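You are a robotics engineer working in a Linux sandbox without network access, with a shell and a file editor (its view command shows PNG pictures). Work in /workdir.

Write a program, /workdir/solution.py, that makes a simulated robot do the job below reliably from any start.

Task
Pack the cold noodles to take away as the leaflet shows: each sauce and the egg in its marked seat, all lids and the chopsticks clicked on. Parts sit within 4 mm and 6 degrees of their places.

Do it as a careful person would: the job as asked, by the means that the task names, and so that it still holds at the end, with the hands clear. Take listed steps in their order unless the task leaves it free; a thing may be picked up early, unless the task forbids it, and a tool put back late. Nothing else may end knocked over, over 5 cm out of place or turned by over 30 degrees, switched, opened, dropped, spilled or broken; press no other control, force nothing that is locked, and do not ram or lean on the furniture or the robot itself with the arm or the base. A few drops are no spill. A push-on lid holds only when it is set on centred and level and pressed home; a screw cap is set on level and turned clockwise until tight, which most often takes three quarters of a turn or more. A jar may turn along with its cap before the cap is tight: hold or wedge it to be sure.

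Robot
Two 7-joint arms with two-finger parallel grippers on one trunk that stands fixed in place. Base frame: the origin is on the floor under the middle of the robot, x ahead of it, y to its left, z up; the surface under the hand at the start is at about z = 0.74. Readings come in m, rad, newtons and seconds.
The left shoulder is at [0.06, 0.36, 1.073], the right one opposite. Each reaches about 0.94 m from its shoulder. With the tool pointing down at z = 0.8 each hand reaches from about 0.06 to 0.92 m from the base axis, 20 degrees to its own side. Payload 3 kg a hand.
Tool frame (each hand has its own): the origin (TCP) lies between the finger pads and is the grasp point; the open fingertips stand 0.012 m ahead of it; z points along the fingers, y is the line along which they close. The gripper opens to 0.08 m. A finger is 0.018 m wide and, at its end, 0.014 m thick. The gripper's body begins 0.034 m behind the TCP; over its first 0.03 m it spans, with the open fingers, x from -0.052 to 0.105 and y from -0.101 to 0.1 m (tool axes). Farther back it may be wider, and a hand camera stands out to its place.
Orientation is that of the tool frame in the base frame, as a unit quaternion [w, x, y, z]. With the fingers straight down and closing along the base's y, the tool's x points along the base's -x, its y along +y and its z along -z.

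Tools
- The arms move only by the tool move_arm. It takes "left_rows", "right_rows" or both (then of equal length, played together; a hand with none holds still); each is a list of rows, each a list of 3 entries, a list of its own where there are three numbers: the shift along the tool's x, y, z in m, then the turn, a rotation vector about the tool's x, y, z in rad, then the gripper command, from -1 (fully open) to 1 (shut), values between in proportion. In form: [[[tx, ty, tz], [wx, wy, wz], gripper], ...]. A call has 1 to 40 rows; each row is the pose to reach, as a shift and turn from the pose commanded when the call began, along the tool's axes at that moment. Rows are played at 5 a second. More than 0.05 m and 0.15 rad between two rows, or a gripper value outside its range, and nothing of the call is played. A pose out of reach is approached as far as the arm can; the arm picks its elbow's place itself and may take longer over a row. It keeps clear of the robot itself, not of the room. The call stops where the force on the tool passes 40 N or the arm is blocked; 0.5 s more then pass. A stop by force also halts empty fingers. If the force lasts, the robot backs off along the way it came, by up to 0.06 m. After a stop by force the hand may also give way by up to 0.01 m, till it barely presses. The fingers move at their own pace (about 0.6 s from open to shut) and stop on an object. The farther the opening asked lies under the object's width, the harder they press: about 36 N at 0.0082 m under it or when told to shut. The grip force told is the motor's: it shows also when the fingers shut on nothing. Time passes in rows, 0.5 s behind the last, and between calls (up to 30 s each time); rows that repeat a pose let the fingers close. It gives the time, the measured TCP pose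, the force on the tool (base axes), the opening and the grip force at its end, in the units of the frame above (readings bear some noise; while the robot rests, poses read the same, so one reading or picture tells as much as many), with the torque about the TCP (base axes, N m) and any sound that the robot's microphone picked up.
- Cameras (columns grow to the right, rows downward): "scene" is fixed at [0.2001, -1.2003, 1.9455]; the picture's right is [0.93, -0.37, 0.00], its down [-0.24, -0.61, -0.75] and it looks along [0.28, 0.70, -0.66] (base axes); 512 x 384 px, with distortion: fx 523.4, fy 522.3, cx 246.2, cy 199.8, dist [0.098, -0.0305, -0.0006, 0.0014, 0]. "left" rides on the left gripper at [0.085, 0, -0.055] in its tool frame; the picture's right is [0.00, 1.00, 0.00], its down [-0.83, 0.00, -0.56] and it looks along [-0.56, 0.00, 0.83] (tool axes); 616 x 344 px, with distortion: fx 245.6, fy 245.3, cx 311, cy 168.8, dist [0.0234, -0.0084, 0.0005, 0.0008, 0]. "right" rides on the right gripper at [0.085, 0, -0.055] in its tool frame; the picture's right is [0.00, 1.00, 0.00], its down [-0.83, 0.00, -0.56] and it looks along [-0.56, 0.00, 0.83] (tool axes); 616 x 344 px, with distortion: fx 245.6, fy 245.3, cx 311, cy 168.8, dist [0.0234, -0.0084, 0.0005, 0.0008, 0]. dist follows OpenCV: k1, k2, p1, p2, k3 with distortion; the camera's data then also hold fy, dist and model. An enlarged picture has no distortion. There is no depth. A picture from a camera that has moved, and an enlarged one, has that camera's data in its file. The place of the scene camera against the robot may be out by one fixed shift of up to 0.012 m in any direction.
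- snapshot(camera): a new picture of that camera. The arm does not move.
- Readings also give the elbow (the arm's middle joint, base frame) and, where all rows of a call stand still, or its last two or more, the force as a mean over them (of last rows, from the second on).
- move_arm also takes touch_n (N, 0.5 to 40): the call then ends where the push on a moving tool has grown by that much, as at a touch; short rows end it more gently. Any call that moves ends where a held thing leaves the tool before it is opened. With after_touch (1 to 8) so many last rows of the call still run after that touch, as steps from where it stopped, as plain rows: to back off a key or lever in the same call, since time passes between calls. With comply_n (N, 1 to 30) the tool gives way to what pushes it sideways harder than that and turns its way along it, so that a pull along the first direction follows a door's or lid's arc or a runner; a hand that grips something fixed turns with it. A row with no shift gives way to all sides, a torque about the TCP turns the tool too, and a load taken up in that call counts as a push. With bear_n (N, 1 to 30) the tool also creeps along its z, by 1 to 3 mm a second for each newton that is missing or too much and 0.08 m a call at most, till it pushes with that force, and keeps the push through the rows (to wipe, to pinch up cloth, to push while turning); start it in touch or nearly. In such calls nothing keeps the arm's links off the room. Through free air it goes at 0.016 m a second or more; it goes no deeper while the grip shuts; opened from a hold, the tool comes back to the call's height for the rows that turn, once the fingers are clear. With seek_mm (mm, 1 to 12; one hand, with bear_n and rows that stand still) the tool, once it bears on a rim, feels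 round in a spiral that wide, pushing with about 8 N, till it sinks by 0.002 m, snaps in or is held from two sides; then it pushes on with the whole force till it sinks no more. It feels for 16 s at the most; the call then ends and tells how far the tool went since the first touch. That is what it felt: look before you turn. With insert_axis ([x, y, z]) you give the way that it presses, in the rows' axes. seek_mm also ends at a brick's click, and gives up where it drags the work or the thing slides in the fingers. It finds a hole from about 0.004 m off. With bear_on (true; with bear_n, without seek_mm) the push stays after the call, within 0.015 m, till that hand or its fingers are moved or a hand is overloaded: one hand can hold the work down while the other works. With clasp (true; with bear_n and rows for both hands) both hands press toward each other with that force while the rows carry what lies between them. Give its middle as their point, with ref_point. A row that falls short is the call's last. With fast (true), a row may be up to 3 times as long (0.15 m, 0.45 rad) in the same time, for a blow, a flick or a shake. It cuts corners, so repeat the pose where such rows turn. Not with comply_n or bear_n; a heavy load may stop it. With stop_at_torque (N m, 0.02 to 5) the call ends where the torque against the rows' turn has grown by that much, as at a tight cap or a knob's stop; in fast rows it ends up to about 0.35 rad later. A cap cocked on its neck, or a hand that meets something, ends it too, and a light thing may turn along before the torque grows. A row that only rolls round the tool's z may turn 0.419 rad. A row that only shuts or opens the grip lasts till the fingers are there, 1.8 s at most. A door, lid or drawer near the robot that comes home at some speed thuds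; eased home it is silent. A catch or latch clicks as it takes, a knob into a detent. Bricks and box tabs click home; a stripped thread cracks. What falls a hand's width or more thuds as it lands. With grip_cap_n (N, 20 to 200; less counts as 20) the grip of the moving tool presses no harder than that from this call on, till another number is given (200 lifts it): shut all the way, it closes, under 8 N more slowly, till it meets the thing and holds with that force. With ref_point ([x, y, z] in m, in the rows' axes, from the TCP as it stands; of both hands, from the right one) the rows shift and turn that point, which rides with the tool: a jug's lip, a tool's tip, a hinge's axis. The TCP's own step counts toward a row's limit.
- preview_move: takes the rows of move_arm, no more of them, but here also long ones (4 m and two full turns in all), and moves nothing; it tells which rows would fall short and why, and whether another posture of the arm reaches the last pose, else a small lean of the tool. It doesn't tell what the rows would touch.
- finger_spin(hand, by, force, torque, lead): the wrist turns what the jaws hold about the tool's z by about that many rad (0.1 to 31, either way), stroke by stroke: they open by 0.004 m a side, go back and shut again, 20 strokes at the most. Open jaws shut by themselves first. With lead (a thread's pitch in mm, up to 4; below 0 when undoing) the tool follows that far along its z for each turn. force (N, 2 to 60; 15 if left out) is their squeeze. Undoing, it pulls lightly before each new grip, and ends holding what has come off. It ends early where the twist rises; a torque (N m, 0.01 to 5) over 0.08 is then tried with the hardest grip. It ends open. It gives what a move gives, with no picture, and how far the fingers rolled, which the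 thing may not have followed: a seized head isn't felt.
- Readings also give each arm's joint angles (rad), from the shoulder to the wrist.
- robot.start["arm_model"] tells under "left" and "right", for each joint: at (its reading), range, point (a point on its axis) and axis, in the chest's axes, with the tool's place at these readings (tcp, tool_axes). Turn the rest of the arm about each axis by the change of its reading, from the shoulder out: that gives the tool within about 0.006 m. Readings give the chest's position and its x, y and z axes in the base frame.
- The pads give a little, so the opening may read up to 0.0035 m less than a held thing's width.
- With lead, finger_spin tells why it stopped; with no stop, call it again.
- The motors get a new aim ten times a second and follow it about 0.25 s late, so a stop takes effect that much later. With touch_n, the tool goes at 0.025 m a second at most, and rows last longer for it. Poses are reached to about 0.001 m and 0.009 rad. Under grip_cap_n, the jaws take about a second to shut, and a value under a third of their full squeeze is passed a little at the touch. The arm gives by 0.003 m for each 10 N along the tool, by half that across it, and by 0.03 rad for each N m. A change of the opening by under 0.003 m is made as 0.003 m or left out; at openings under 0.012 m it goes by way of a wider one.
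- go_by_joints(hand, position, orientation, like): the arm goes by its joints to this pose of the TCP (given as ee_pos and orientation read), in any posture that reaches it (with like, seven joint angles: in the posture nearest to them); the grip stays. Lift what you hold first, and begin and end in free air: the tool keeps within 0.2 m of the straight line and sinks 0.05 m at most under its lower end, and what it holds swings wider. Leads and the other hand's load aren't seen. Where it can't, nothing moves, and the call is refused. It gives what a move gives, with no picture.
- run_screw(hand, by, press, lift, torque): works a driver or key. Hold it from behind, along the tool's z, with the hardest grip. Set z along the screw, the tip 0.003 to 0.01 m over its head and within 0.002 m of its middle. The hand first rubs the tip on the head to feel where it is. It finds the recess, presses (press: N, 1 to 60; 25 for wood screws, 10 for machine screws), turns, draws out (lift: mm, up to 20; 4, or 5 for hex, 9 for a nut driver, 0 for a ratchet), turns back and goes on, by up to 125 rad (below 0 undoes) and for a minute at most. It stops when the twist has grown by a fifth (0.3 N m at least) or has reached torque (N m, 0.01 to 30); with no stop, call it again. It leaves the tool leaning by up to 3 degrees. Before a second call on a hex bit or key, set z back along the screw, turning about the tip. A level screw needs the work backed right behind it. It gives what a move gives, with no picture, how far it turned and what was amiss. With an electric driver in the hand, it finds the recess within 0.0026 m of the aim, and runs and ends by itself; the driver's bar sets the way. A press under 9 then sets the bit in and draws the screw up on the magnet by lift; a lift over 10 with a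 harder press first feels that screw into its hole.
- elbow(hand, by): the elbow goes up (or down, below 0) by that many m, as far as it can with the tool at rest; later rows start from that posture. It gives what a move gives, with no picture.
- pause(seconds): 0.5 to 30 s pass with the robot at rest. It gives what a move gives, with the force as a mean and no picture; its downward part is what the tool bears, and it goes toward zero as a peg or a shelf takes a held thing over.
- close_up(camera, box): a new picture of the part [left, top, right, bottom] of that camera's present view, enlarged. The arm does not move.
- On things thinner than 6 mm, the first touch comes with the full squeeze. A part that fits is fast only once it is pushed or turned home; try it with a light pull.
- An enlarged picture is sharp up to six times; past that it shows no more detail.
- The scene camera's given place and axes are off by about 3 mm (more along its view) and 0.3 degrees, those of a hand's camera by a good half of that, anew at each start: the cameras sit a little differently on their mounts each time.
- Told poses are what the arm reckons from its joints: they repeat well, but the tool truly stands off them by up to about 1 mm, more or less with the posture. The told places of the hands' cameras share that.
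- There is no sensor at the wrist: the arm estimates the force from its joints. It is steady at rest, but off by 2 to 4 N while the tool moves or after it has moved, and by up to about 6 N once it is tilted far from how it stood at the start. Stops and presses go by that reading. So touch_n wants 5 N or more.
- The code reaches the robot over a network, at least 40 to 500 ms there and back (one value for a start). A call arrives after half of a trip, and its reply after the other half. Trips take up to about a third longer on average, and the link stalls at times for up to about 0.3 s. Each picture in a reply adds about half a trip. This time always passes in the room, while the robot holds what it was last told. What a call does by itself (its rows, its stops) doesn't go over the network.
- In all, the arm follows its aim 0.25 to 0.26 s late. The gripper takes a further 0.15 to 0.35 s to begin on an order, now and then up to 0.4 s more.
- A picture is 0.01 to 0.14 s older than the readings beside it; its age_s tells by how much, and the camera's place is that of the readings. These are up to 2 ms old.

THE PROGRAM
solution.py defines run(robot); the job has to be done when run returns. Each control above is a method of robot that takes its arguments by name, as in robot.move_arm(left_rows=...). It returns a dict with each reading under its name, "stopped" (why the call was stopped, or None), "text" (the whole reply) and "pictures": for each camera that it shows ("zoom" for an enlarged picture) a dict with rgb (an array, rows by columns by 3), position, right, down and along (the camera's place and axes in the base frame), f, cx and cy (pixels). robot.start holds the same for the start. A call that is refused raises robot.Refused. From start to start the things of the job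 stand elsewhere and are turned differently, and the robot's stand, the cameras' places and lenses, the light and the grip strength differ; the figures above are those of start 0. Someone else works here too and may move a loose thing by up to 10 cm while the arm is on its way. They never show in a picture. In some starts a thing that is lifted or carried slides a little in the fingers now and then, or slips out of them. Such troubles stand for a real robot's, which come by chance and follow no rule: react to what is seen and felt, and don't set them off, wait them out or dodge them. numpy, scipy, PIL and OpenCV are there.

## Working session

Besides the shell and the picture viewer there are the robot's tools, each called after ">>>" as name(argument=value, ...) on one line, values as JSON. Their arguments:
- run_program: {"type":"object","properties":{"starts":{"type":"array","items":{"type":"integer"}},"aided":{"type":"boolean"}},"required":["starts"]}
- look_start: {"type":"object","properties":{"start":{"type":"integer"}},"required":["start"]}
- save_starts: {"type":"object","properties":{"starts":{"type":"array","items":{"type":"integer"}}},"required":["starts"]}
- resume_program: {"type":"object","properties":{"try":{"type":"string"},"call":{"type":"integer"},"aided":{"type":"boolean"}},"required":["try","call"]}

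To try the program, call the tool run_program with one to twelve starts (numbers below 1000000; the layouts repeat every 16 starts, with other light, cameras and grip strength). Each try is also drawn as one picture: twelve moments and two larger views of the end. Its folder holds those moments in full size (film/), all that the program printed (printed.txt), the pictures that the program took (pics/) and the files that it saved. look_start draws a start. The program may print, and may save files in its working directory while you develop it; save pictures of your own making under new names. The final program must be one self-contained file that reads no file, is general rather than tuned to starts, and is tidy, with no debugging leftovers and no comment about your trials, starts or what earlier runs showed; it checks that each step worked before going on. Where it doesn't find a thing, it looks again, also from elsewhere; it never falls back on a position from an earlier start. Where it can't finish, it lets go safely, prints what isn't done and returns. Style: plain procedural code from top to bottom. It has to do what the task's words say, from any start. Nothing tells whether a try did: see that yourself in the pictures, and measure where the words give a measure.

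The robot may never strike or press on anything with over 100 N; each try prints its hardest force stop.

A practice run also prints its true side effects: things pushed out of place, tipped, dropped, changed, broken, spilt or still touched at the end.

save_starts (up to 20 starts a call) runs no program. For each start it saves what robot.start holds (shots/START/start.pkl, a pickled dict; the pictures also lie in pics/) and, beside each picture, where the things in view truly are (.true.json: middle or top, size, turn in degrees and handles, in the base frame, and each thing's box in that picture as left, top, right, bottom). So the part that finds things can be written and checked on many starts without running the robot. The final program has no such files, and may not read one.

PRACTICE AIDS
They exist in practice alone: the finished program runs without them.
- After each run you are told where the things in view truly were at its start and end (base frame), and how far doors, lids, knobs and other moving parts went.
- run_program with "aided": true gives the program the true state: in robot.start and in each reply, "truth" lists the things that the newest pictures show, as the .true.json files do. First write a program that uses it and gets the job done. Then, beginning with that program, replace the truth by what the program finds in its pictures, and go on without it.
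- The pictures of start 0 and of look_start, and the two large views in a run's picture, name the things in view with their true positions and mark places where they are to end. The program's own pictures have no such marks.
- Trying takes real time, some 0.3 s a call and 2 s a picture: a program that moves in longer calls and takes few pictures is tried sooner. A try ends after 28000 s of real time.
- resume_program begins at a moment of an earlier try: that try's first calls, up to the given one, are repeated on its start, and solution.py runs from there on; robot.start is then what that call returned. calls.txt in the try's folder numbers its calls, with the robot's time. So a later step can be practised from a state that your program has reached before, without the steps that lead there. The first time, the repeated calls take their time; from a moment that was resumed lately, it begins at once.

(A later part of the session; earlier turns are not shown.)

```bash
cd /workdir && cat src/plan.py src/motion.py dev.py tx.py
```

```text
# ---------------------------------------------------------------- choosing a grasp

def hand_points(opening):
    """Points on the outside of the hand, in the tool frame."""
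    points = [(x, side * (opening / 2 + y), z) for side in (-1, 1) for x in (-0.0085, 0, 0.0085)
              for y, z in ((0, 0.012), (0.014, 0.012), (0, 0), (0.014, 0), (0.016, -0.008), (0.021, -0.015),
                           (0.026, -0.022))]
    points += [(side * x, y, z) for side in (-1, 1) for y in np.linspace(-0.102, 0.102, 13)
               for x, z in ((0.02, -0.034), (0.025, -0.045), (0.028, -0.1))]
    points += [(x, y, z) for y in (-0.014, 0.014)
               for x, z in ((-0.054, -0.04), (-0.054, -0.08), (0.097, -0.046), (0.074, -0.059), (0.113, -0.068))]
    points += [(*(0.055 * heading(a)[:2]), -0.105) for a in range(0, 360, 45)]
    return np.array(points)


def pose_cost(hand, p, yaw, lean, points, things):
    """Grows as the arm nears its limits or the hand nears other things; infinite where the pose won't do."""
    if not -270 < OWN_SIDE[hand] * yaw < 150:
        return np.inf
    stretch, roll, bend = reach_left(hand, p, yaw, lean)
    if stretch < 0.002 or roll < 4:
        return np.inf
    q = p + points @ frame(yaw, lean).T
    beside = np.hypot(q[:, None, 0] - things[:, 0], q[:, None, 1] - things[:, 1]) - things[:, 2]
    gaps = np.append(np.maximum(beside, q[:, None, 2] - things[:, 3]).min(axis=0),
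                     q[points[:, 2] < -0.03, 2].min() - TABLE)
    if gaps.min() < 0.001:
        return np.inf
    near = np.maximum(0, 1 - np.array([stretch / 0.025, roll / 25, bend / 25]))
    return ((near ** 2).sum() + 5 * (bend < 12) + 2 * (np.maximum(0, 1 - gaps / 0.012) ** 2).sum()
            + 0.05 * np.maximum(0, 1 - gaps / 0.03).sum() + 0.0005 * abs(OWN_SIDE[hand] * yaw + 140))


def tip_drop(lean):
    """How far the fingers' lowest edge lies under the TCP."""
    return 0.012 * np.cos(np.radians(lean)) + 0.007 * abs(np.sin(np.radians(lean)))


def grips(name, goal):
    """The ways to hold a part: the hand's yaw against it (None for any), how far off its middle, and the leans
    at which it is taken up and set down. The change of lean raises the top of a part that lies."""
    if lies(world[name]):
        rise = tilt_of(world[name]) - tilt_of(goal)
        return [(turn, 0.003, lean, lean + way * rise) for turn, way in ((0, -1), (180, 1))
                for lean in range(-30, 50, 5) if -15 <= lean + way * rise <= MOST_LEAN]
    turns, offsets = {'insert': ((45, 135, 225, 315), [0.0025]), 'dome': ((90, 270), [CLIP_OFFSET]),
                      'chopsticks': ((0, 180), (0.032, 0.042, 0.08))}.get(name, ([None], [0]))
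    leans = range(-15 if name == 'chopsticks' else 5, 50, 5)
    return [(turn, offset, lean, lean) for turn in turns for offset in offsets for lean in leans]


def grip_point(kind, pose, yaw, lean, offset):
    """Where the TCP is when it holds a part."""
    if kind == 'egg' or lies(pose):
        return pose[:3] + tilted(pose).apply((0.023 + offset) * UP) - 0.005 * frame(yaw, lean)[:, 2]
    tips = {'insert': 0.0065, 'cup': 0.015, 'lid': 0.002, 'dome': DOME_ROOF + 0.002, 'chopsticks': 0.0015}[kind]
    return pose[:3] + tilted(pose).apply(offset * heading(yaw) + tips * UP) + tip_drop(lean) * UP


def in_the_way(name, pose):
    """What the hand has to miss at a part; not the things that the part rests in."""
    return obstacles(name, *(('insert', STEPS[name]) if in_bowl(pose) else [SUPPORTS.get(name)]))


def best_yaw(hand, name, pose, turn, offset, lean, opening):
    """(cost, yaw) of the best way to hold a part at a pose."""
    yaws = np.arange(-270, 270, 4) if turn is None else pose[5] + turn + np.array([-720, -360, 0, 360])
    kind, points, things = kind_of(name), hand_points(opening), in_the_way(name, pose)
    return min((pose_cost(hand, grip_point(kind, pose, yaw, lean, offset), yaw, lean, points, things), yaw)
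               for yaw in yaws)


def goals_of(name):
    """The poses to which a part may be taken next. How a fallen part lies is not known well enough to raise it:
    it is first laid down with its top a little up, where the left hand has room to get under it."""
    kind, things = kind_of(name), obstacles(name)
    if not lies(world[name]) or state['laid']:
        return [place_of(name)]
    poses = [on_its_side(kind, (x, y), 90, 15) for x in (0.62, 0.67) for y in np.arange(-0.1, 0.31, 0.05)]
    return [pose for pose in poses if (np.hypot(*(things[:, :2] - pose[:2]).T) - things[:, 2]).min() > 0.05
            and best_yaw('left', name, pose, 180, 0, -30, OPENINGS[kind][0])[0] < 1]


def choose_grasp(name):
    """The best hand, with the yaws and leans that both take a part up and set it down; or None."""
    kind, options = kind_of(name), []
    wide, _, loose = OPENINGS[kind]
    wide = loose + 0.003 if in_bowl(world[name]) else wide
    for goal, hand in ((goal, hand) for goal in goals_of(name) for hand in SHOULDER):
        for turn, offset, take_lean, put_lean in grips(name, goal):
            put_turn = turn if kind in PERIOD or lies(goal) else None
            cost, put_yaw = best_yaw(hand, name, goal, put_turn, offset, put_lean, loose)
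            if cost < np.inf:
                more, take_yaw = best_yaw(hand, name, world[name], turn, offset, take_lean, wide)
                options.append({'cost': cost + more + ((take_lean - 20) / 35) ** 2 + 15 * offset, 'hand': hand, 'goal': goal,
                                'take': (take_yaw, take_lean), 'put': (put_yaw, put_lean), 'offset': offset, 'wide': wide})
    best = min(options, key=lambda option: option['cost'], default={'cost': np.inf})
    return best if best['cost'] < np.inf else None


def press_point(name, yaw, lean):
    """Where the TCP is when the fingertips' lowest edge touches the middle of a part's top.
    The chopsticks would roll, so they get the fingertips' flat ends."""
    slope, edge = np.radians(lean), 0.007 * (lean > 0 and name != 'chopsticks')
    return (world[name][:3] + (PRESSES[kind_of(name)][0] + tip_drop(lean)) * UP
            + (0.012 * np.sin(slope) - edge * np.cos(slope)) * heading(yaw))


def choose_press(name):
    """The best hand, yaw and lean to press straight down on a part with the fingertips."""
    _, opening, most = PRESSES[kind_of(name)]
    yaws = world[name][5] + 90 + np.arange(-720, 721, 180) if name in PERIOD else np.arange(-270, 270, 10)
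    things, points = obstacles(name, STEPS[name]), hand_points(opening)
    cost, *best = min((pose_cost(hand, press_point(name, yaw, lean) - 0.008 * UP, yaw, lean, points, things)
                       + (lean / most) ** 2 + 0.3 * (hand != state['hand']) + 0.002 * abs(yaw - attitude(hand)[0]),
                       hand, yaw, lean) for hand in SHOULDER for lean in range(0, 45, 5) for yaw in yaws)
    if cost == np.inf:
        raise Trouble(f'no hand can press on the {name}')
    return best


# ---------------------------------------------------------------- moving the arms

def tool_pose(hand):
    w, x, y, z = state['reading'][hand + '_orientation']
    return np.array(state['reading'][hand + '_ee_pos']), Rotation.from_quat([x, y, z, w]).as_matrix()


def attitude(hand):
    """The tool's yaw and lean. The yaw runs on past half a turn, as the wrist does."""
    axes, joints = tool_pose(hand)[1], state['reading'][hand + '_joint angles']
    rough = OWN_SIDE[hand] * np.degrees(joints[6] - joints[0] - joints[2])
    yaw = rough + wrap(np.degrees(np.arctan2(-axes[0, 1], axes[1, 1])) - rough)
    return np.array([yaw, np.degrees(np.arcsin(axes[2, 0]))])


def reach_left(hand, p, yaw, lean):
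    """What the arm has to spare at a pose: stretch (m), wrist roll and wrist bend (degrees)."""
    axes = frame(yaw, lean)
    out = at_height(p - SHOULDER[hand], 0)
    out /= np.linalg.norm(out)
    front = out
    for _ in range(3):
        span = p - 0.207 * axes[:, 2] - 0.088 * front - SHOULDER[hand]
        length = np.linalg.norm(span)
        elbow = np.arccos(min(1.0, (length ** 2 + 0.3928 ** 2 - 0.3266 ** 2) / (2 * length * 0.3928)))
        pitch = np.arcsin(span[2] / length) - elbow - 0.211
        forearm = np.cos(pitch) * at_height(span, 0) / np.linalg.norm(span[:2]) + np.sin(pitch) * UP
        front = forearm - (forearm @ axes[:, 2]) * axes[:, 2]
        bend = np.degrees(np.arcsin(min(1.0, np.linalg.norm(front))))
        front /= np.linalg.norm(front)
    plain = yaw - np.degrees(np.arctan2(out[1], out[0]))
    extra = wrap(np.degrees(np.arctan2(-front @ axes[:, 1], -front @ axes[:, 0])) - plain)
    roll = OWN_SIDE[hand] * (plain + extra)
    return 0.7194 - length, min(122 - roll, 214 + roll), bend if abs(extra) < 70 else 0.0


def pulled_in(hand, p, yaw, lean, spare=0.005):
    """A point, moved toward the shoulder where the arm would have too little stretch to spare."""
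    inward = at_height(SHOULDER[hand] - p, 0)
    return p + max(0.0, spare - reach_left(hand, p, yaw, lean)[0]) * inward / np.linalg.norm(inward)


def play(hand, poses, **options):
    """Sends poses (place, axes) as one call. Returns whether it ran to its end."""
    p, axes = tool_pose(hand)
    grip = float(np.clip(1 - state['opening'][hand] / 0.04, -1, 1))
    rows = [[(axes.T @ (q - p)).tolist(), Rotation.from_matrix(axes.T @ turn).as_rotvec().tolist(), grip]
            for q, turn in poses]
    reply = state['reading'] = state['robot'].move_arm(**{hand + '_rows': rows}, **options)
    heard = reply.get('heard') or ''
    if 'snap' in heard or 'pop' in heard:
        state['snapped'] = heard.rfind('snap') > heard.rfind('pop')
    if state['held']:
        world[state['held']] = ride(world[state['held']], (p, axes), tool_pose(hand))
    return not reply['stopped']


def move(hand, p, yaw, lean, speed=0.18, detour=False, **options):
    """A straight, eased move; with detour it bends to stay in reach. Returns whether the tool got there."""
    (start, axes), was = tool_pose(hand), attitude(hand)
    turn, askew = [yaw, lean] - was, Rotation.from_matrix(frame(*was).T @ axes).as_rotvec(degrees=True)
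    count = int(np.ceil(max(np.linalg.norm(p - start) / speed * 5, np.linalg.norm([*turn, *askew]) / 5.6))) + 1
    ramp = np.minimum(np.minimum(np.arange(count) + 1, count - np.arange(count)), 2)
    poses = []
    for t in np.cumsum(ramp) / ramp.sum():
        q, angles = start + t * (p - start), was + t * turn
        if detour:
            q = pulled_in(hand, q, *angles, min(0.015, 0.2 * t, 0.2 * (1 - t)))
        poses.append((q, frame(*angles) @ Rotation.from_rotvec((1 - t) * askew, degrees=True).as_matrix()))
    played = all(play(hand, poses[first:first + 25], **options) for first in range(0, count, 25))
    return played and np.linalg.norm(tool_pose(hand)[0] - p) < 0.01


def shift(hand, rise, speed=0.06, **options):
    """Straight up or down from the pose last commanded."""
    p, axes = tool_pose(hand)
    count = int(np.ceil(abs(rise) / speed * 5))
    return play(hand, [(p + rise * (k + 1) / count * UP, axes) for k in range(count)], **options)


def travel(hand, p, yaw, lean, height=0.95, speed=0.18):
    """Up to a height that is clear of things, across, and down to a pose. Returns whether the tool got there."""
    here = tool_pose(hand)[0]
    stops = [(at_height(here, height), *attitude(hand))] if here[2] < height - 0.003 else []
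    stops.append((at_height(p, max(height, p[2])), yaw, lean))
    across = all(move(hand, pulled_in(hand, *stop), *stop[1:], speed, detour=True) for stop in stops)
    return across and (p[2] >= height or move(hand, p, yaw, lean, speed))


def set_fingers(hand, opening):
    state['opening'][hand] = opening
    if not play(hand, [tool_pose(hand)] * 4):
        play(hand, [tool_pose(hand)] * 4)


def holds(hand):
    return state['reading'][hand + '_finger_force'] > 2


def park(hand):
    side = OWN_SIDE[hand]
    spot = np.array([0.5, 0.47 * side, 1.02])
    if np.linalg.norm(tool_pose(hand)[0] - spot) > 0.02:
        travel(hand, spot, side * np.clip(side * attitude(hand)[0], -185, 120), 0)


def use(hand, opening):
    """Gives a hand the room to work, and the opening that it takes on its next move."""
    park(OTHER[hand])
    state['hand'], state['opening'][hand] = hand, opening


# ================================================================ development harness
import sys, pickle, traceback, time as _time
NAMES={'takeaway bowl':'bowl','sauce insert':'insert','chilli oil cup':'chilli','vinegar cup':'vinegar','sesame paste cup':'sesame','tea egg':'egg','dome lid':'dome','chopstick pack':'chopsticks','cup lid':'lid','egg stand':'stand','chopstick rest':'rest'}
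np.set_printoptions(suppress=True,precision=4,linewidth=200)
D={'calls':0,'truth':[],'n':0,'notes':[]}
def tfoot(t): return np.array(t['centre'])-UP*t['size'][2]/2
def note(s): D['notes'].append(s); print('NOTE',s)
class Spy:
    def __init__(s,r): s.r=r; s.start=r.start; s.Refused=r.Refused
    def __getattr__(s,n):
        f=getattr(s.r,n)
        def g(**k):
            r=f(**k); D['calls']+=1
            if n=='snapshot': D['truth']=r.get('truth',[]); D['pic']=r['pictures'][k['camera']]
            for l in r['text'].split('\n'):
                if 'heard' in l or 'out of reach' in l or 'stopped' in l or 'left the' in l: print('   >> call',D['calls'],r.get('time'),l[:200])
                if 'out of reach' in l: note('reach@%d'%D['calls'])
                if 'heard' in l and l.strip()!='heard: snap': note(l[7:30]+'@%d'%D['calls'])
                if 'left the' in l: note('slip@%d'%D['calls'])
            return r
        return g
def terr(name,pose):
    T=[t for t in D['truth'] if NAMES.get(t['name'])==name.split()[-1]]
    if pose is None or not T: return [(t['centre'],t['tilt']) for t in T]
    t=min(T,key=lambda t:np.linalg.norm(tfoot(t)-pose[:3]))
    return 'err %s dyaw %.1f tilt %.0f/%d'%(((pose[:3]-tfoot(t))*1000).round(1),wrap(pose[5]-t['yaw'],180) if name in PERIOD else 0,np.hypot(*pose[3:5]),t['tilt'])
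def wrapf(n,after,before=None):
    f=globals()[n]
    def g(*a,**k):
        if before: before(*a,**k)
        r=f(*a,**k); after(r,*a,**k); return r
    globals()[n]=g
def _look(v,hand):
    D['n']+=1; tag=sys._getframe(2).f_code.co_name
    print(' look',D['n'],tag,hand,'call',D['calls'],'t',state['reading']['time'])
    pickle.dump(dict(pic=D['pic'],truth=D['truth'],hand=hand,tool=tool_pose(hand),att=attitude(hand),width=state['reading'][hand+'_grip_width'],position=v['position'],world={k:p.copy() for k,p in world.items()},packed=list(packed),held=state['held'],tag=tag,name=D.get('name')),open('%03d_%s.pk'%(D['n'],tag),'wb'))
wrapf('look',_look)
wrapf('locate',lambda r,v,n,*a:print('  locate',n,None if r is None else r.round(4),terr(n,r)))
wrapf('in_fingers',lambda r,v,h,n:print('  in_fingers',n,'change',None if r is None else ((r-world[n])*[1e3,1e3,1e3,1,1,1]).round(1),terr(n,r),'w',state['reading'][h+'_grip_width'],state['reading'][h+'_finger_force']))
def _pack(n):
    D['name']=n; print('=== PACK',n,'call',D['calls'])
    pickle.dump(dict(world=world,packed=packed,state={k:v for k,v in state.items() if k not in('robot','reading')}),open('state_%03d.pk'%D['calls'],'wb'))
wrapf('pack',lambda r,n:None,_pack)
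def _survey(r,*w):
    for n in SEARCH_ORDER:
        if n not in packed: print('  survey',n,world[n].round(3),terr(n,world[n]))
wrapf('survey',_survey,lambda *w:note('survey(%s)@%d'%(w[-1],D['calls'])) if len(w)<5 else None)
wrapf('choose_grasp',lambda r,n,*a:print(' grasp',n,r and {k:(v if k=='hand' else np.round(v,2).tolist()) for k,v in r.items()}) or (r or note('nograsp '+n)))
wrapf('choose_press',lambda r,n:print(' press',n,r))
for _n in ('go_over','pick_up','set_down','press_home'): wrapf(_n,lambda r,n,*a,_n=_n:print(' ',_n,n,bool(r),'call',D['calls']) or (r or note('%s(%s)@%d'%(_n,n,D['calls']))))
wrapf('sits_in_place',lambda r,n:print('  sits',n,bool(r),((world[n]-place_of(n))*[1e3,1e3,1e3,1,1,1]).round(1)) or (r or note('sits(%s)@%d'%(n,D['calls']))))
def _move(r,h,p,yaw,lean,*a,**k):
    e=attitude(h)-[yaw,lean]
    if not r or 'touch_n' in k or np.abs(e).max()>2: print('   move',bool(r),'call',D['calls'],'off',((tool_pose(h)[0]-p)*1000).round(1),e.round(1),'F',state['reading'][h+'_contact_force'])
wrapf('move',_move)
wrapf('shift',lambda r,h,d,*a,**k:print('   push',tool_pose(h)[0],state['reading'][h+'_contact_force'],state['snapped']) if d<0 else None)
wrapf('set_fingers',lambda r,h,o:print('   fingers %.4f'%o,state['reading'][h+'_grip_width'],state['reading'][h+'_finger_force']))
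def score(robot):
    T=[t for c in ('scene','left','right') for t in robot.snapshot(camera=c).get('truth',[])]
    if not T: return 'unaided'
    G={}
    for t in T:
        if t not in G.setdefault(NAMES.get(t['name']),[]): G[NAMES.get(t['name'])].append(t)
    out=[]; c=lambda n:np.array(G[n][0]['centre'])
    def add(n,t,goal,z,yaw=None):
        e=apart(t['centre'],goal)*1000; dz=(t['centre'][2]-z)*1000; dy=0 if yaw is None else wrap(t['yaw']-yaw,180)
        out.append('%s%s%.1f'%('!!' if e>3.6 or abs(dz)>2.5 or t['tilt']>3 or abs(dy)>5 else '',n[:3],e)+(' dz%.0f'%dz if abs(dz)>1.5 else '')+(' t%d'%t['tilt'] if t['tilt']>1 else '')+(' y%.0f'%dy if abs(dy)>1.5 else ''))
    for n in STEPS:
        try:
            k=kind_of(n)
            if n in SEAT_ANGLE: add(n,G[n][0],c('insert')+SEAT_CIRCLE*heading(G['insert'][0]['yaw']+SEAT_ANGLE[n]),.823 if n=='egg' else .811)
            elif k=='lid': add('lid',min(G['lid'],key=lambda t:apart(t['centre'],c(STEPS[n]))),c(STEPS[n]),.8245)
            else: add(n,G[n][0],c('dome' if k=='chopsticks' else 'bowl'),{'insert':.8,'dome':.832,'chopsticks':.859}[n],{'dome':G['insert'][0]['yaw'],'chopsticks':G['dome'][0]['yaw']}.get(n))
        except (KeyError,IndexError): out.append('?'+n)
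    return ' '.join(out)
_run=run
def run(robot):
    out=sys.stdout; sys.stdout=open('log.txt','w',buffering=1); spy=Spy(robot); t0=_time.process_time()
    try: (globals().get('_test') or _run)(spy)
    except Exception: traceback.print_exc(file=sys.stdout); note('CRASH '+traceback.format_exc()[-300:])
    s=score(spy); print(s); sys.stdout.close(); sys.stdout=out
    print('packed %d t=%.0f cpu=%.0f |'%(len(packed),state['reading']['time'],_time.process_time()-t0),s,'|','; '.join(D['notes']))

def topple(name, rng):
    """Development: lays a part on its side near where it stands, in a chance direction."""
    kind=kind_of(name); was=world[name].copy()
    for _ in range(200):
        spot=at_height(was,TABLE)+rng.uniform(0.055 if kind=='egg' else 0,0.08 if kind=='egg' else .04)*heading(rng.uniform(0,360))
        T=obstacles(name)
        if (np.hypot(*(T[:,:2]-spot[:2]).T)-T[:,2]).min()<0.03: continue
        goal=on_its_side(kind,spot,rng.uniform(0,360)); opts=[]
        for hand in SHOULDER:
            for tl,pl,turn in ((45,-25,180),(40,-30,180),(-15,45,0),(-25,40,0)):
                if kind=='egg' and tl<0: tl-=8
                c1,y1=best_yaw(hand,name,was,None,0,tl,OPENINGS[kind][0]); c2,y2=best_yaw(hand,name,goal+[0,0,.004,0,0,0],turn,0,pl,OPENINGS[kind][0])
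                opts.append((c1+c2,hand,y1,tl,y2,pl))
        c,hand,y1,tl,y2,pl=min(opts)
        if c<6: break
    else: note('no topple'); return
    use(hand,OPENINGS[kind][0]); p=grip_point(kind,was,y1,tl,0)
    travel(hand,p+.03*UP,y1,tl); move(hand,p,y1,tl,.05,touch_n=9); set_fingers(hand,OPENINGS[kind][1])
    p=grip_point(kind,goal,y2,pl,0)+.004*UP
    travel(hand,p+.03*UP,y2,pl,speed=.12); move(hand,p,y2,pl,.03,touch_n=7); set_fingers(hand,OPENINGS[kind][0]); shift(hand,.05)
    note('topple %s %s dir %d'%(name[:3],spot[:2].round(2),goal[5]))
    survey(name)
_pack0=pack
def pack(name):
    seed=int(abs(state['robot'].start['left_ee_pos'][0])*1e4+state['mount']['left'][0]*1e7)
    if name in ('egg',SAUCES[seed//7%3]): topple(name,np.random.default_rng(seed+len(name)))
    _pack0(name)
    if name=='egg': raise Trouble('test over')
STEPS={k:v for k,v in STEPS.items() if 'lid' not in k}
```

```bash
cd /workdir && cat src/see.py src/find.py
```

```text
# ---------------------------------------------------------------- outlines in pictures
# An outline is a thing's sharp edges as rows of: point (3); the way the edge runs, anticlockwise as seen (3);
# whether the inside is brighter (1), darker (-1) or either (0); and whether the edge shows on the side
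# toward the camera (1), on the far side (-1) or on both (0).

def circle(radius, height, sign, side=0, middle=(0, 0, 0)):
    angles = np.linspace(0, 360, int(24 + 900 * radius), endpoint=False)
    return np.array([(*(middle + radius * heading(a) + height * UP), *heading(a + 90), sign, side) for a in angles])


def edges(corners, sign, side=0):
    rows = []
    for a, b in zip(np.array(corners[:-1]), np.array(corners[1:])):
        length = np.linalg.norm(b - a)
        for t in np.linspace(0.0015, length - 0.0015, int(5 + 250 * length)):
            rows.append((*(a + t * (b - a) / length), *((b - a) / length), sign, side))
    return np.array(rows)


def block(length, width, bottom, top, sign, aside=0):
    corners = np.array([(1, -1), (1, 1), (-1, 1), (-1, -1), (1, -1)]) * [length / 2, width / 2] + [0, aside]
    return np.vstack([edges([(*corner, z) for corner in corners], sign, side) for z, side in ((bottom, 1), (top, -1))])


PAD_BORDER = [[(0.009, 0.0498, 0.0094), (0.009, 0.0492, -0.005)], [(0.0075, 0.0487, -0.005), (-0.0083, 0.0485, -0.005)]]
OUTLINES = {
    'bowl': np.vstack([circle(0.076, 0.062, 1), circle(0.073, 0.062, -1)]),
    'insert': np.vstack([circle(0.072, 0.004, 1)]
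                        + [circle(radius, 0.016, sign, 0, SEAT_CIRCLE * heading(angle))
                           for angle in SEAT_ANGLE.values() for radius, sign in ((0.025, 1), (0.022, -1))]),
    'cup': np.vstack([circle(0.0213, 0.0235, 0, -1), circle(0.0216, 0.029, 0, 1), circle(0.0236, 0.0295, 1),
                      circle(0.019, 0, 1, 1)]),
    'sauce': circle(0.0216, 0.024, 0),
    'lid': np.vstack([circle(0.0243, 0.0062, 1), circle(0.0263, 0.0073, 1, -1), circle(0.0264, 0, 1, 1)]),
    'disc': circle(0.0255, 0.007, 1),
    'dome': np.vstack([circle(0.072, 0.0565, 1), circle(0.080, 0.006, 1), circle(0.0738, 0.006, -1)]
                      + [block(0.0318, 0.0076, 0.069, 0.070, 1, side * CLIP_OFFSET) for side in (-1, 1)]),
    'chopsticks': np.vstack([block(0.189, 0.0195, 0.001, 0.009, 0)]    # and, counting thrice, where its ends turn red
                            + 3 * [edges([(side * 0.065, side * y, 0.009) for y in (-0.009, 0.009)], 1) for side in (-1, 1)]),
    'pads': np.vstack([edges([(x, side * y, z) for x, y, z in line[::-side]], -1)
                       for side in (-1, 1) for line in PAD_BORDER]),
}


def egg_rim(eye):
    """The egg's outline from a point in its own frame: a blunt and a pointed half of an ellipsoid."""
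    rows = []
    angles = np.radians(np.arange(0, 360, 7))[:, None]
    for half, side in ((EGG_WAIST, -1), (0.0295, 1)):
        radii = np.array([0.0202, 0.0202, half])
        sight = (eye - EGG_WAIST * UP) / radii
        first = np.cross(sight, [1.0, 0.1, 0.01])
        first, second = (v / np.linalg.norm(v) for v in (first, np.cross(sight, first)))
        spread = np.sqrt(max(0.0, 1 - 1 / (sight @ sight)))
        units = sight / (sight @ sight) + spread * (np.cos(angles) * first + np.sin(angles) * second)
        courses = np.cos(angles) * second - np.sin(angles) * first
        rim = np.c_[units * radii + EGG_WAIST * UP, courses * radii / half, np.tile([1, 0], (len(angles), 1))]
        rows.append(rim[units[:, 2] * side > 0])
    return np.vstack(rows)


def cup_side(eye):
    """A cup's outline from a point beside it: base, sauce, rim, and the lines where its wall turns away."""
    toward, spread = np.degrees([np.arctan2(eye[1], eye[0]), np.arccos(min(1.0, 0.02 / np.hypot(*eye[:2])))])
    return np.vstack([circle(0.0182, 0.001, 0, eye[2] > 0), circle(0.0216, 0.024, 0, eye[2] < 0.024), circle(0.0236, 0.0295, 0)]
                     + [edges([0.0182 * heading(a), 0.0216 * heading(a) + 0.024 * UP], 0)
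                        for a in (toward - spread, toward + spread)])


def outline_seen(view, shape, pose):
    eye = turned(pose).inv().apply(view['position'] - pose[:3])
    if shape == 'egg':
        return egg_rim(eye)
    rows = cup_side(eye) if shape == 'fallen cup' else OUTLINES[shape]
    return rows[(np.cross(rows[:, 3:6], UP) * (eye - rows[:, :3])).sum(axis=1) * rows[:, 7] >= 0]


def project(view, points):
    """The pixels at which a picture shows points."""
    d = points - view['position']
    depth = np.maximum(d @ view['along'], 0.005)
    x, y = d @ view['right'] / depth, d @ view['down'] / depth
    k1, k2, p1, p2, k3 = view['dist']
    r2 = np.minimum(x * x + y * y, 2.5)
    scale = 1 + r2 * (k1 + r2 * (k2 + r2 * k3))
    return np.stack([view['f'] * (x * scale + 2 * p1 * x * y + p2 * (r2 + 2 * x * x)) + view['cx'],
                     view['fy'] * (y * scale + 2 * p2 * x * y + p1 * (r2 + 2 * y * y)) + view['cy']], axis=-1)


def sample(image, pixels):
    return cv2.remap(image, pixels.astype(np.float32), None, cv2.INTER_LINEAR)


def hide(view, points):
    """Takes what the points' hull covers out of the free part of a view."""
    hull = cv2.convexHull(np.clip(project(view, points), -2000, 2000).round().astype(np.int32))
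    cv2.fillConvexPoly(view['free'], hull, 0)
    cv2.polylines(view['free'], [hull], True, 0, 5)


def prepared(picture):
    """A picture with its smoothed image, its grain, its usual colour and the mask of its free part."""
    image = cv2.GaussianBlur(picture['rgb'].astype(np.float32), (0, 0), 0.8)
    free = np.zeros(image.shape[:2], np.float32)
    free[3:-3, 3:-3] = 1
    grain = max(0.5, float(np.median(np.linalg.norm(np.diff(image, axis=1), axis=2))))
    return {'dist': (0,) * 5, 'fy': picture['f'], **picture, 'image': image, 'free': free, 'grain': grain,
            'usual': np.median(image[:len(image) * 2 // 3], axis=(0, 1))}


def in_view(view, shape, pose):
    """The share of an outline that lies in the free part of a view."""
    points = pose[:3] + turned(pose).apply(outline_seen(view, shape, pose)[:, :3])
    return sample(view['free'], project(view, points)[:, None]).mean()


def fit(view, shape, pose, slack, windows=(6, 4, 3, 2, 1.5)):
    """Moves an outline onto the picture's edges, held near the given pose by its six slacks.
    Returns the share of the outline that then lies on an edge, and the pose."""
    start, pose, slack = np.array(pose, float), np.array(pose, float), np.array(slack, float)
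    for window in windows:
        outline = outline_seen(view, shape, pose)
        points = pose[:3] + turned(pose).apply(outline[:, :3])
        pixels = project(view, points)
        normals = (project(view, points + 1e-4 * turned(pose).apply(outline[:, 3:6])) - pixels)[:, ::-1] * [-1, 1]
        normals /= np.linalg.norm(normals, axis=1)[:, None] + 1e-12
        seen = sample(view['free'], pixels[:, None])[:, 0] > 0.99

        steps = np.arange(-window - 1, window + 1.1, 0.5)
        profile = sample(view['image'], pixels[:, None] + steps[:, None] * normals[:, None])
        fall = profile[:, :-2] - profile[:, 2:]
        signed = outline[:, 6:7] * (fall @ ([2, -2, 0] if shape == 'egg' else [0.3, 0.6, 0.75]))
        strength = np.where(outline[:, 6:7] == 0, np.linalg.norm(fall, axis=2), signed) / view['grain']
        before, here, after = strength[:, :-2], strength[:, 1:-1], strength[:, 2:]
        merit = np.sqrt(np.maximum(here, 0)) * np.exp(-0.5 * (steps[2:-2] / window) ** 2)
        merit *= (here >= before) & (here > after) & (here > 2.5)
        best = np.arange(len(points)), merit.argmax(axis=1)
        before, here, after = before[best], here[best], after[best]
        offset = steps[2:-2][best[1]] + 0.25 * (after - before) / np.maximum(2 * here - before - after, 1e-6)
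        trust = seen * (merit[best] > 0) * np.clip(here / 8, 0, 1)

        nudged = [project(view, near[:3] + turned(near).apply(outline[:, :3])) for near in pose + np.diag(slack) / 100]
        slopes = 100 * ((np.array(nudged) - pixels) * normals).sum(axis=2).T
        drift = (pose - start) / np.maximum(slack, 1e-9)
        step = np.zeros(6)
        for spread in (window / 2, window / 3, window / 4):
            weight = 0.3 * trust / (1 + ((offset - slopes @ step) / spread) ** 2) ** 2
            step = np.linalg.solve(slopes.T @ (weight[:, None] * slopes) + np.eye(6),
                                   slopes.T @ (weight * offset) - drift)
        pose += step * slack
    on_edge = (trust > 0.4) & (np.abs(offset - slopes @ step) < 0.8)
    return on_edge.sum() / max(seen.sum(), 0.4 * len(seen)), pose


def from_above(view, middle, half, cell):
    """The picture and its free part, drawn on a level grid of 2 * half + 1 cells round a point."""
    xs, ys = (middle[k] + cell * np.arange(-half[k], half[k] + 1) for k in (0, 1))
    pixels = project(view, np.stack(np.meshgrid(xs, ys, [middle[2]], indexing='ij'), axis=-1)[:, :, 0])
    return sample(view['image'], pixels), cv2.erode(sample(view['free'], pixels), np.ones((3, 3)))


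def peaks(score, count, radius):
    score, found = score.copy(), []
    for _ in range(count):
        i, j = np.unravel_index(score.argmax(), score.shape)
        found.append((i, j))
        cv2.circle(score, (int(j), int(i)), int(radius), -9, -1)
    return found


def search(view, shape, middle, span, yaws, count=1):
    """Slides a level outline over the view, up to span (x, y) from the middle. Returns the best poses."""
    cell = np.clip((view['position'][2] - middle[2]) / 200, 0.0008, 0.002)
    border = int(np.hypot(*OUTLINES[shape][:, :2].T).max() / cell) + 2
    half = (np.array(span) / cell).astype(int)
    outlines = [outline_seen(view, shape, level(middle, yaw))[::2] for yaw in yaws]
    score, seen = np.zeros((2, len(yaws), *(2 * half + 1)), np.float32)
    for height in np.unique(OUTLINES[shape][:, 2]):
        plan, shown = from_above(view, middle + height * UP, half + border, cell)
        gx, gy = (cv2.Sobel(plan, cv2.CV_32F, *order) / (8 * view['grain']) for order in ((0, 1), (1, 0)))
        xx, xy, yy = (cv2.GaussianBlur(g.sum(axis=2), (0, 0), 0.7) for g in (gx * gx, gx * gy, gy * gy))
        cosine, sine = shown * (xx - yy) / (xx + yy + 6), shown * 2 * xy / (xx + yy + 6)
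        for k, yaw in enumerate(yaws):
            for row in outlines[k][outlines[k][:, 2] == height]:
                i, j = border + np.round((row[0] * heading(yaw) + row[1] * heading(yaw + 90))[:2] / cell).astype(int)
                part = np.s_[i:i + score.shape[1], j:j + score.shape[2]]
                twice = 2 * (np.radians(yaw) + np.arctan2(row[4], row[3]))
                score[k] -= np.float32(np.cos(twice)) * cosine[part] + np.float32(np.sin(twice)) * sine[part]
                seen[k] += shown[part]
    score /= np.maximum(seen, 0.6 * len(outlines[0]))
    return [level(middle + cell * np.array([i - half[0], j - half[1], 0]), yaws[score[:, i, j].argmax()])
            for i, j in peaks(score.max(axis=0), count, min(0.015, span[0] / 4) / cell)]


# ---------------------------------------------------------------- finding the parts
# A tint is a colour against the table's: how much redder, bluer and brighter it is.

TINTS = {'table': (0, 0, 0), 'chilli': (0.85, 0.2, -0.2), 'vinegar': (-0.12, 0.35, -0.27), 'sesame': (-0.04, -0.05, 0.22),
         'egg': (0.17, -0.08, -0.05), 'pale': (-0.22, 0.4, 0.17)}
SEAT_TINTS = {'chilli': (0.4, 0.34, -0.05), 'vinegar': (-0.18, 0.4, -0.18), 'sesame': (-0.08, 0, 0.12),
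              'egg': (-0.25, 0.42, 0.22)}
# How much of a thing's outline has to lie on edges for it to count as seen from near by.
LEAST_SHARE = {'bowl': 0.3, 'insert': 0.42, 'cup': 0.3, 'lid': 0.33, 'egg': 0.15, 'dome': 0.22, 'chopsticks': 0.35}
# Large things come first, so that no piece of one is taken for a small thing.
SEARCH_ORDER = ('bowl', 'insert', 'dome', 'chopsticks', 'egg', *SAUCES, *(sauce + ' lid' for sauce in SAUCES))
# Where the left hand goes to look over the table, and its lean; mirrored for the right hand.
VIEWPOINTS = ((0.61, 0.04, 1.08, -3), (0.70, 0.2, 1.05, 0), (0.58, 0.2, 1.0, 0))
WORK_AREA = np.array([0.765, 0, TABLE]), (0.225, 0.45)


def tint(view, rgb):
    logs = np.log((rgb + 3) / (view['usual'] + 3))
    return logs @ np.array([[1, 0, 0], [-1, -1, 0.4], [0, 1, 0]], np.float32)


def tint_at(view, middle, radius):
    """The tint of a level patch; not a number where it is hidden."""
    pixels = project(view, np.array([[middle + radius * k * heading(a) for a in range(0, 360, 30)] for k in (0.5, 1)]))
    shown = sample(view['free'], pixels) > 0.99
    return tint(view, np.median(sample(view['image'], pixels)[shown], axis=0)) if shown.mean() > 0.4 else np.nan


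def has_its_colour(view, name, pose):
    height, radius = {'cup': (0.024, 0.015), 'lid': (0.007, 0.018), 'egg': (0.028, 0.012), 'dome': (0.056, 0.05),
                      'chopsticks': (0.01, 0.008), 'insert': (0.004, 0.012), 'bowl': (0.062, 0.0745)}[kind_of(name)]
    seen = tint_at(view, *((core(kind_of(name), pose), 0.015) if lies(pose) else (pose[:3] + height * UP, radius)))
    nearest = min(TINTS, key=lambda colour: np.linalg.norm(seen - np.array(TINTS[colour])))
    return nearest == (name if name in TINTS else 'pale')


def by_seat_colours(view, pose):
    """The insert's pose, turned so that the coloured seats lie where they are seen; None where they don't show."""
    def mismatch(turn):
        return sum(np.linalg.norm(tint_at(view, pose[:3] + 0.004 * UP + SEAT_CIRCLE * heading(pose[5] + turn + angle),
                                          0.011) - np.array(SEAT_TINTS[seat])) for seat, angle in SEAT_ANGLE.items())
    best, second = sorted((0, 90, 180, 270), key=mismatch)[:2]
    return level(pose[:3], pose[5] + best) if mismatch(best) < 0.7 * mismatch(second) else None


def on_sight(view, point, z):
    """Where the line of sight to a point has a height."""
    return point + (view['position'] - point) * (z - point[2]) / (view['position'][2] - point[2])


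def fallen_fit(view, kind, point):
    """The best fit of a cup or an egg that lies on its side near the line of sight to a point."""
    shape, middle, fits = {'cup': 'fallen cup'}.get(kind, kind), on_sight(view, point, LYING_CORE), []
    for yaw in range(0, 360, 10 if kind == 'cup' else 20):
        pose = on_its_side(kind, middle + 0.004 * heading(12 * yaw), yaw)
        for windows in ((16, 12, 9), (6, 4, 2, 1.5)):
            share, pose = fit(view, shape, pose, (0.004, 0.004, 0.0005, 10, 10, 0), windows)
            pose = on_its_side(kind, core(kind, pose), np.degrees(np.arctan2(-pose[3], pose[4])))
        fits.append((share, pose))
    return max(fits, key=lambda result: result[0])


def egg_fit(view, point, standing_height):
    """The best fit of an egg near the line of sight to a point. Off its stand and the bowl, it may lie."""
    foot = on_sight(view, point, standing_height + 0.026) - 0.026 * UP
    fits = [fit(view, 'egg', level(foot + [x, y, 0]), (0.004, 0.004, 0.002, 0, 0, 0), (9, 6, 4, 2, 1.5))
            for x in (-0.006, 0, 0.006) for y in (-0.006, 0, 0.006)]
    if apart(foot, world.get('stand', foot)) > 0.015 and not in_bowl(foot):
        fits.append(fallen_fit(view, 'egg', point))
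    return max(fits, key=lambda result: result[0])


def egg_blobs(view):
    """The egg-sized patches that are somewhat redder than the table round them."""
    cell, middle = 0.002, WORK_AREA[0] + 0.028 * UP
    half = (np.array(WORK_AREA[1]) / cell).astype(int)
    plan, shown = from_above(view, middle, half, cell)
    red, blue, _ = np.moveaxis(tint(view, plan), 2, 0)
    brown = shown * np.clip(red, 0, 0.2) * (red < 0.4) * (blue < 0.08)
    score = cv2.GaussianBlur(brown, (0, 0), 0.009 / cell) - cv2.GaussianBlur(brown, (0, 0), 0.025 / cell)
    return [middle + cell * np.array([i - half[0], j - half[1], 0])
            for i, j in peaks(score, 4, 0.03 / cell) if score[i, j] > 0.06]


def candidates(view, kind):
    """Fits at the most likely places of the whole work area, as (share, pose), for things in full view."""
    shape = {'cup': 'sauce', 'lid': 'disc'}.get(kind, kind)
    if kind == 'egg':
        fits = [egg_fit(view, middle, TABLE + 0.004) for middle in egg_blobs(view)]
    elif kind == 'fallen cup':
        fits = [fallen_fit(view, 'cup', core('cup', pose)) for _, pose in view['cup']
                if any(has_its_colour(view, sauce, pose) for sauce in SAUCES)]
    else:
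        yaws = np.arange(0, PERIOD[kind], 4 if kind == 'chopsticks' else 6) if kind in PERIOD else [0]
        rise = 0.008 * (kind == 'chopsticks')
        fits = [fit(view, shape, pose, (0.004, 0.004, rise, 0, 0, 10 * (kind in PERIOD)))
                for pose in search(view, shape, WORK_AREA[0] + rise * UP, WORK_AREA[1], yaws, 4 if shape == kind else 20)]
    return [(share, pose) for share, pose in fits if in_view(view, shape, pose) > 0.85]


def find(views, name, kind):
    """Where the views show a thing on the table, or None."""
    others = obstacles(name, *(packed if name == 'bowl' else [SUPPORTS.get(name)]))
    for view in views:
        if kind not in view:
            view[kind] = candidates(view, kind)
    for share, pose, view in sorted(((*result, view) for view in views for result in view[kind]),
                                    key=lambda result: -result[0]):
        clear = (np.hypot(*(others[:, :2] - pose[:2]).T) > others[:, 2]).all()
        plain = share > {'dome': 0.25, 'egg': 0.25, 'fallen cup': 0.65}.get(kind, 0.5)
        if clear and plain and (name == 'bowl' or has_its_colour(view, name, pose)):
            pose = by_seat_colours(view, pose) if name == 'insert' else pose
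            if pose is not None:
                return pose
    return find(views, name, 'fallen cup') if kind == 'cup' and len(views) > 1 else None


def locate(view, name, span=0.012):
    """The pose of a thing near the place where it is thought to be, or None."""
    kind, middle = kind_of(name), core(kind_of(name), world[name])
    guess = level(at_height(middle, TABLE)) if lies(world[name]) else world[name]
    if kind == 'egg':
        share, pose = egg_fit(view, middle, guess[2])
        return pose if share > (LEAST_SHARE[kind] if has_its_colour(view, name, pose) else 0.45) else None
    shape = 'sauce' if kind == 'cup' and in_bowl(guess) else kind
    turn = 0 if kind not in PERIOD else 0.3 if name in packed else 10
    yaws = guess[5] + (np.arange(-8, 9, 2) if turn > 1 else np.zeros(1))
    heights, slack = [guess[2]], (0.003, 0.003, 0.002, 0, 0, turn)
    if kind == 'chopsticks':    # too narrow to show their height: in or on the clips, on the table or the rest
        heights = TABLE + np.array([0.1148, 0.121] if in_bowl(guess) else [0, SIZE['rest'][1]])
        slack = (0.003, 0.003, 0.0003, 0.5, 0.5, turn)
    starts = [start for foot in (at_height(guess, z) for z in heights)
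              for start in (level(foot, guess[5]), *search(view, shape, foot, (span, span), yaws, 3))]
    fits = [fit(view, shape, start, slack) for start in starts]
    if shape == 'cup' and max(share for share, _ in fits) < 0.5:
        fits.append(fallen_fit(view, kind, middle))
    share, pose = max(fits, key=lambda result: result[0])
    if abs(pose[2] - TABLE) < 0.003:
        pose[2] = TABLE
    return pose if share > LEAST_SHARE[kind] else None


def in_fingers(view, hand, name):
    """The pose of a held part, which may have slid down or swung about the line between the pads; or None."""
    kind, p, (yaw, lean), was = kind_of(name), tool_pose(hand)[0], attitude(hand), world[name]
    if kind == 'egg':    # its outline tells less than the fingers do
        return was
    gripped, fits = turned(was).inv().apply(p - was[:3]), []
    slack = {'insert': (0.002, 2, 2, 2), 'dome': (0.002, 2, 2, 0.3), 'chopsticks': (0.0003, 0.3, 0.3, 2)}
    for drop in [0] if kind == 'chopsticks' else (0, 0.003, 0.006, 0.009):
        for swing in range(-24, 9, 4) if kind in ('insert', 'dome') else [0]:
            guess = ride(was, (p, frame(yaw, lean)), (p - drop * UP, frame(yaw, lean + swing)))
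            share, pose = fit(view, kind, guess, (0.002, 0.002, *slack.get(kind, (0.002, 0.3, 0.3, 0))))
            slide = np.linalg.norm(pose[:3] + turned(pose).apply(gripped) - p)
            fits.append((share - 15 * slide - 0.006 * tilt_of(pose - was), share, pose))
    _, share, pose = max(fits, key=lambda result: result[0])
    return pose if share > LEAST_SHARE[kind] else None


def hide_fingers(view, p, axes, opening):
    for side in (-1, 1):
        for half_width, corners in ((0.01, ((-0.001, 0.013), (0.015, 0.013), (-0.001, -0.012), (0.018, -0.008))),
                                    (0.011, ((0.002, -0.008), (0.018, -0.008), (0.034, -0.03), (0.034, -0.045),
                                             (0.002, -0.045)))):
            points = [(x, side * (opening / 2 + y), z) for x in (-half_width, half_width) for y, z in corners]
            hide(view, p + np.array(points) @ axes.T)


def hide_part(view, name):
    height = SIZE[kind_of(name)][1]
    hide(view, np.array([(x, y, z) + radius * heading(a) for x, y, radius, top in cylinders(name)
                         for z in (top - height, top) for a in range(0, 360, 20)]))


def camera_mount(picture, p, axes):
    """Where a hand's camera sits in the tool frame, measured by the border of the wide open pads; or None."""
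    view = prepared(picture)
    view['position'] = axes.T @ (picture['position'] - p)
    for way in ('right', 'down', 'along'):
        view[way] = axes.T @ picture[way]
    share, pose = max((fit(view, 'pads', level(0.004 * (np.array(corner) - 1)), (0.003, 0.003, 0.003, 0, 0, 0),
                           (8, 6, 4, 2, 1.5)) for corner in np.ndindex(3, 3, 3)), key=lambda result: result[0])
    return view['position'] - pose[:3] if share > 0.6 else None
```

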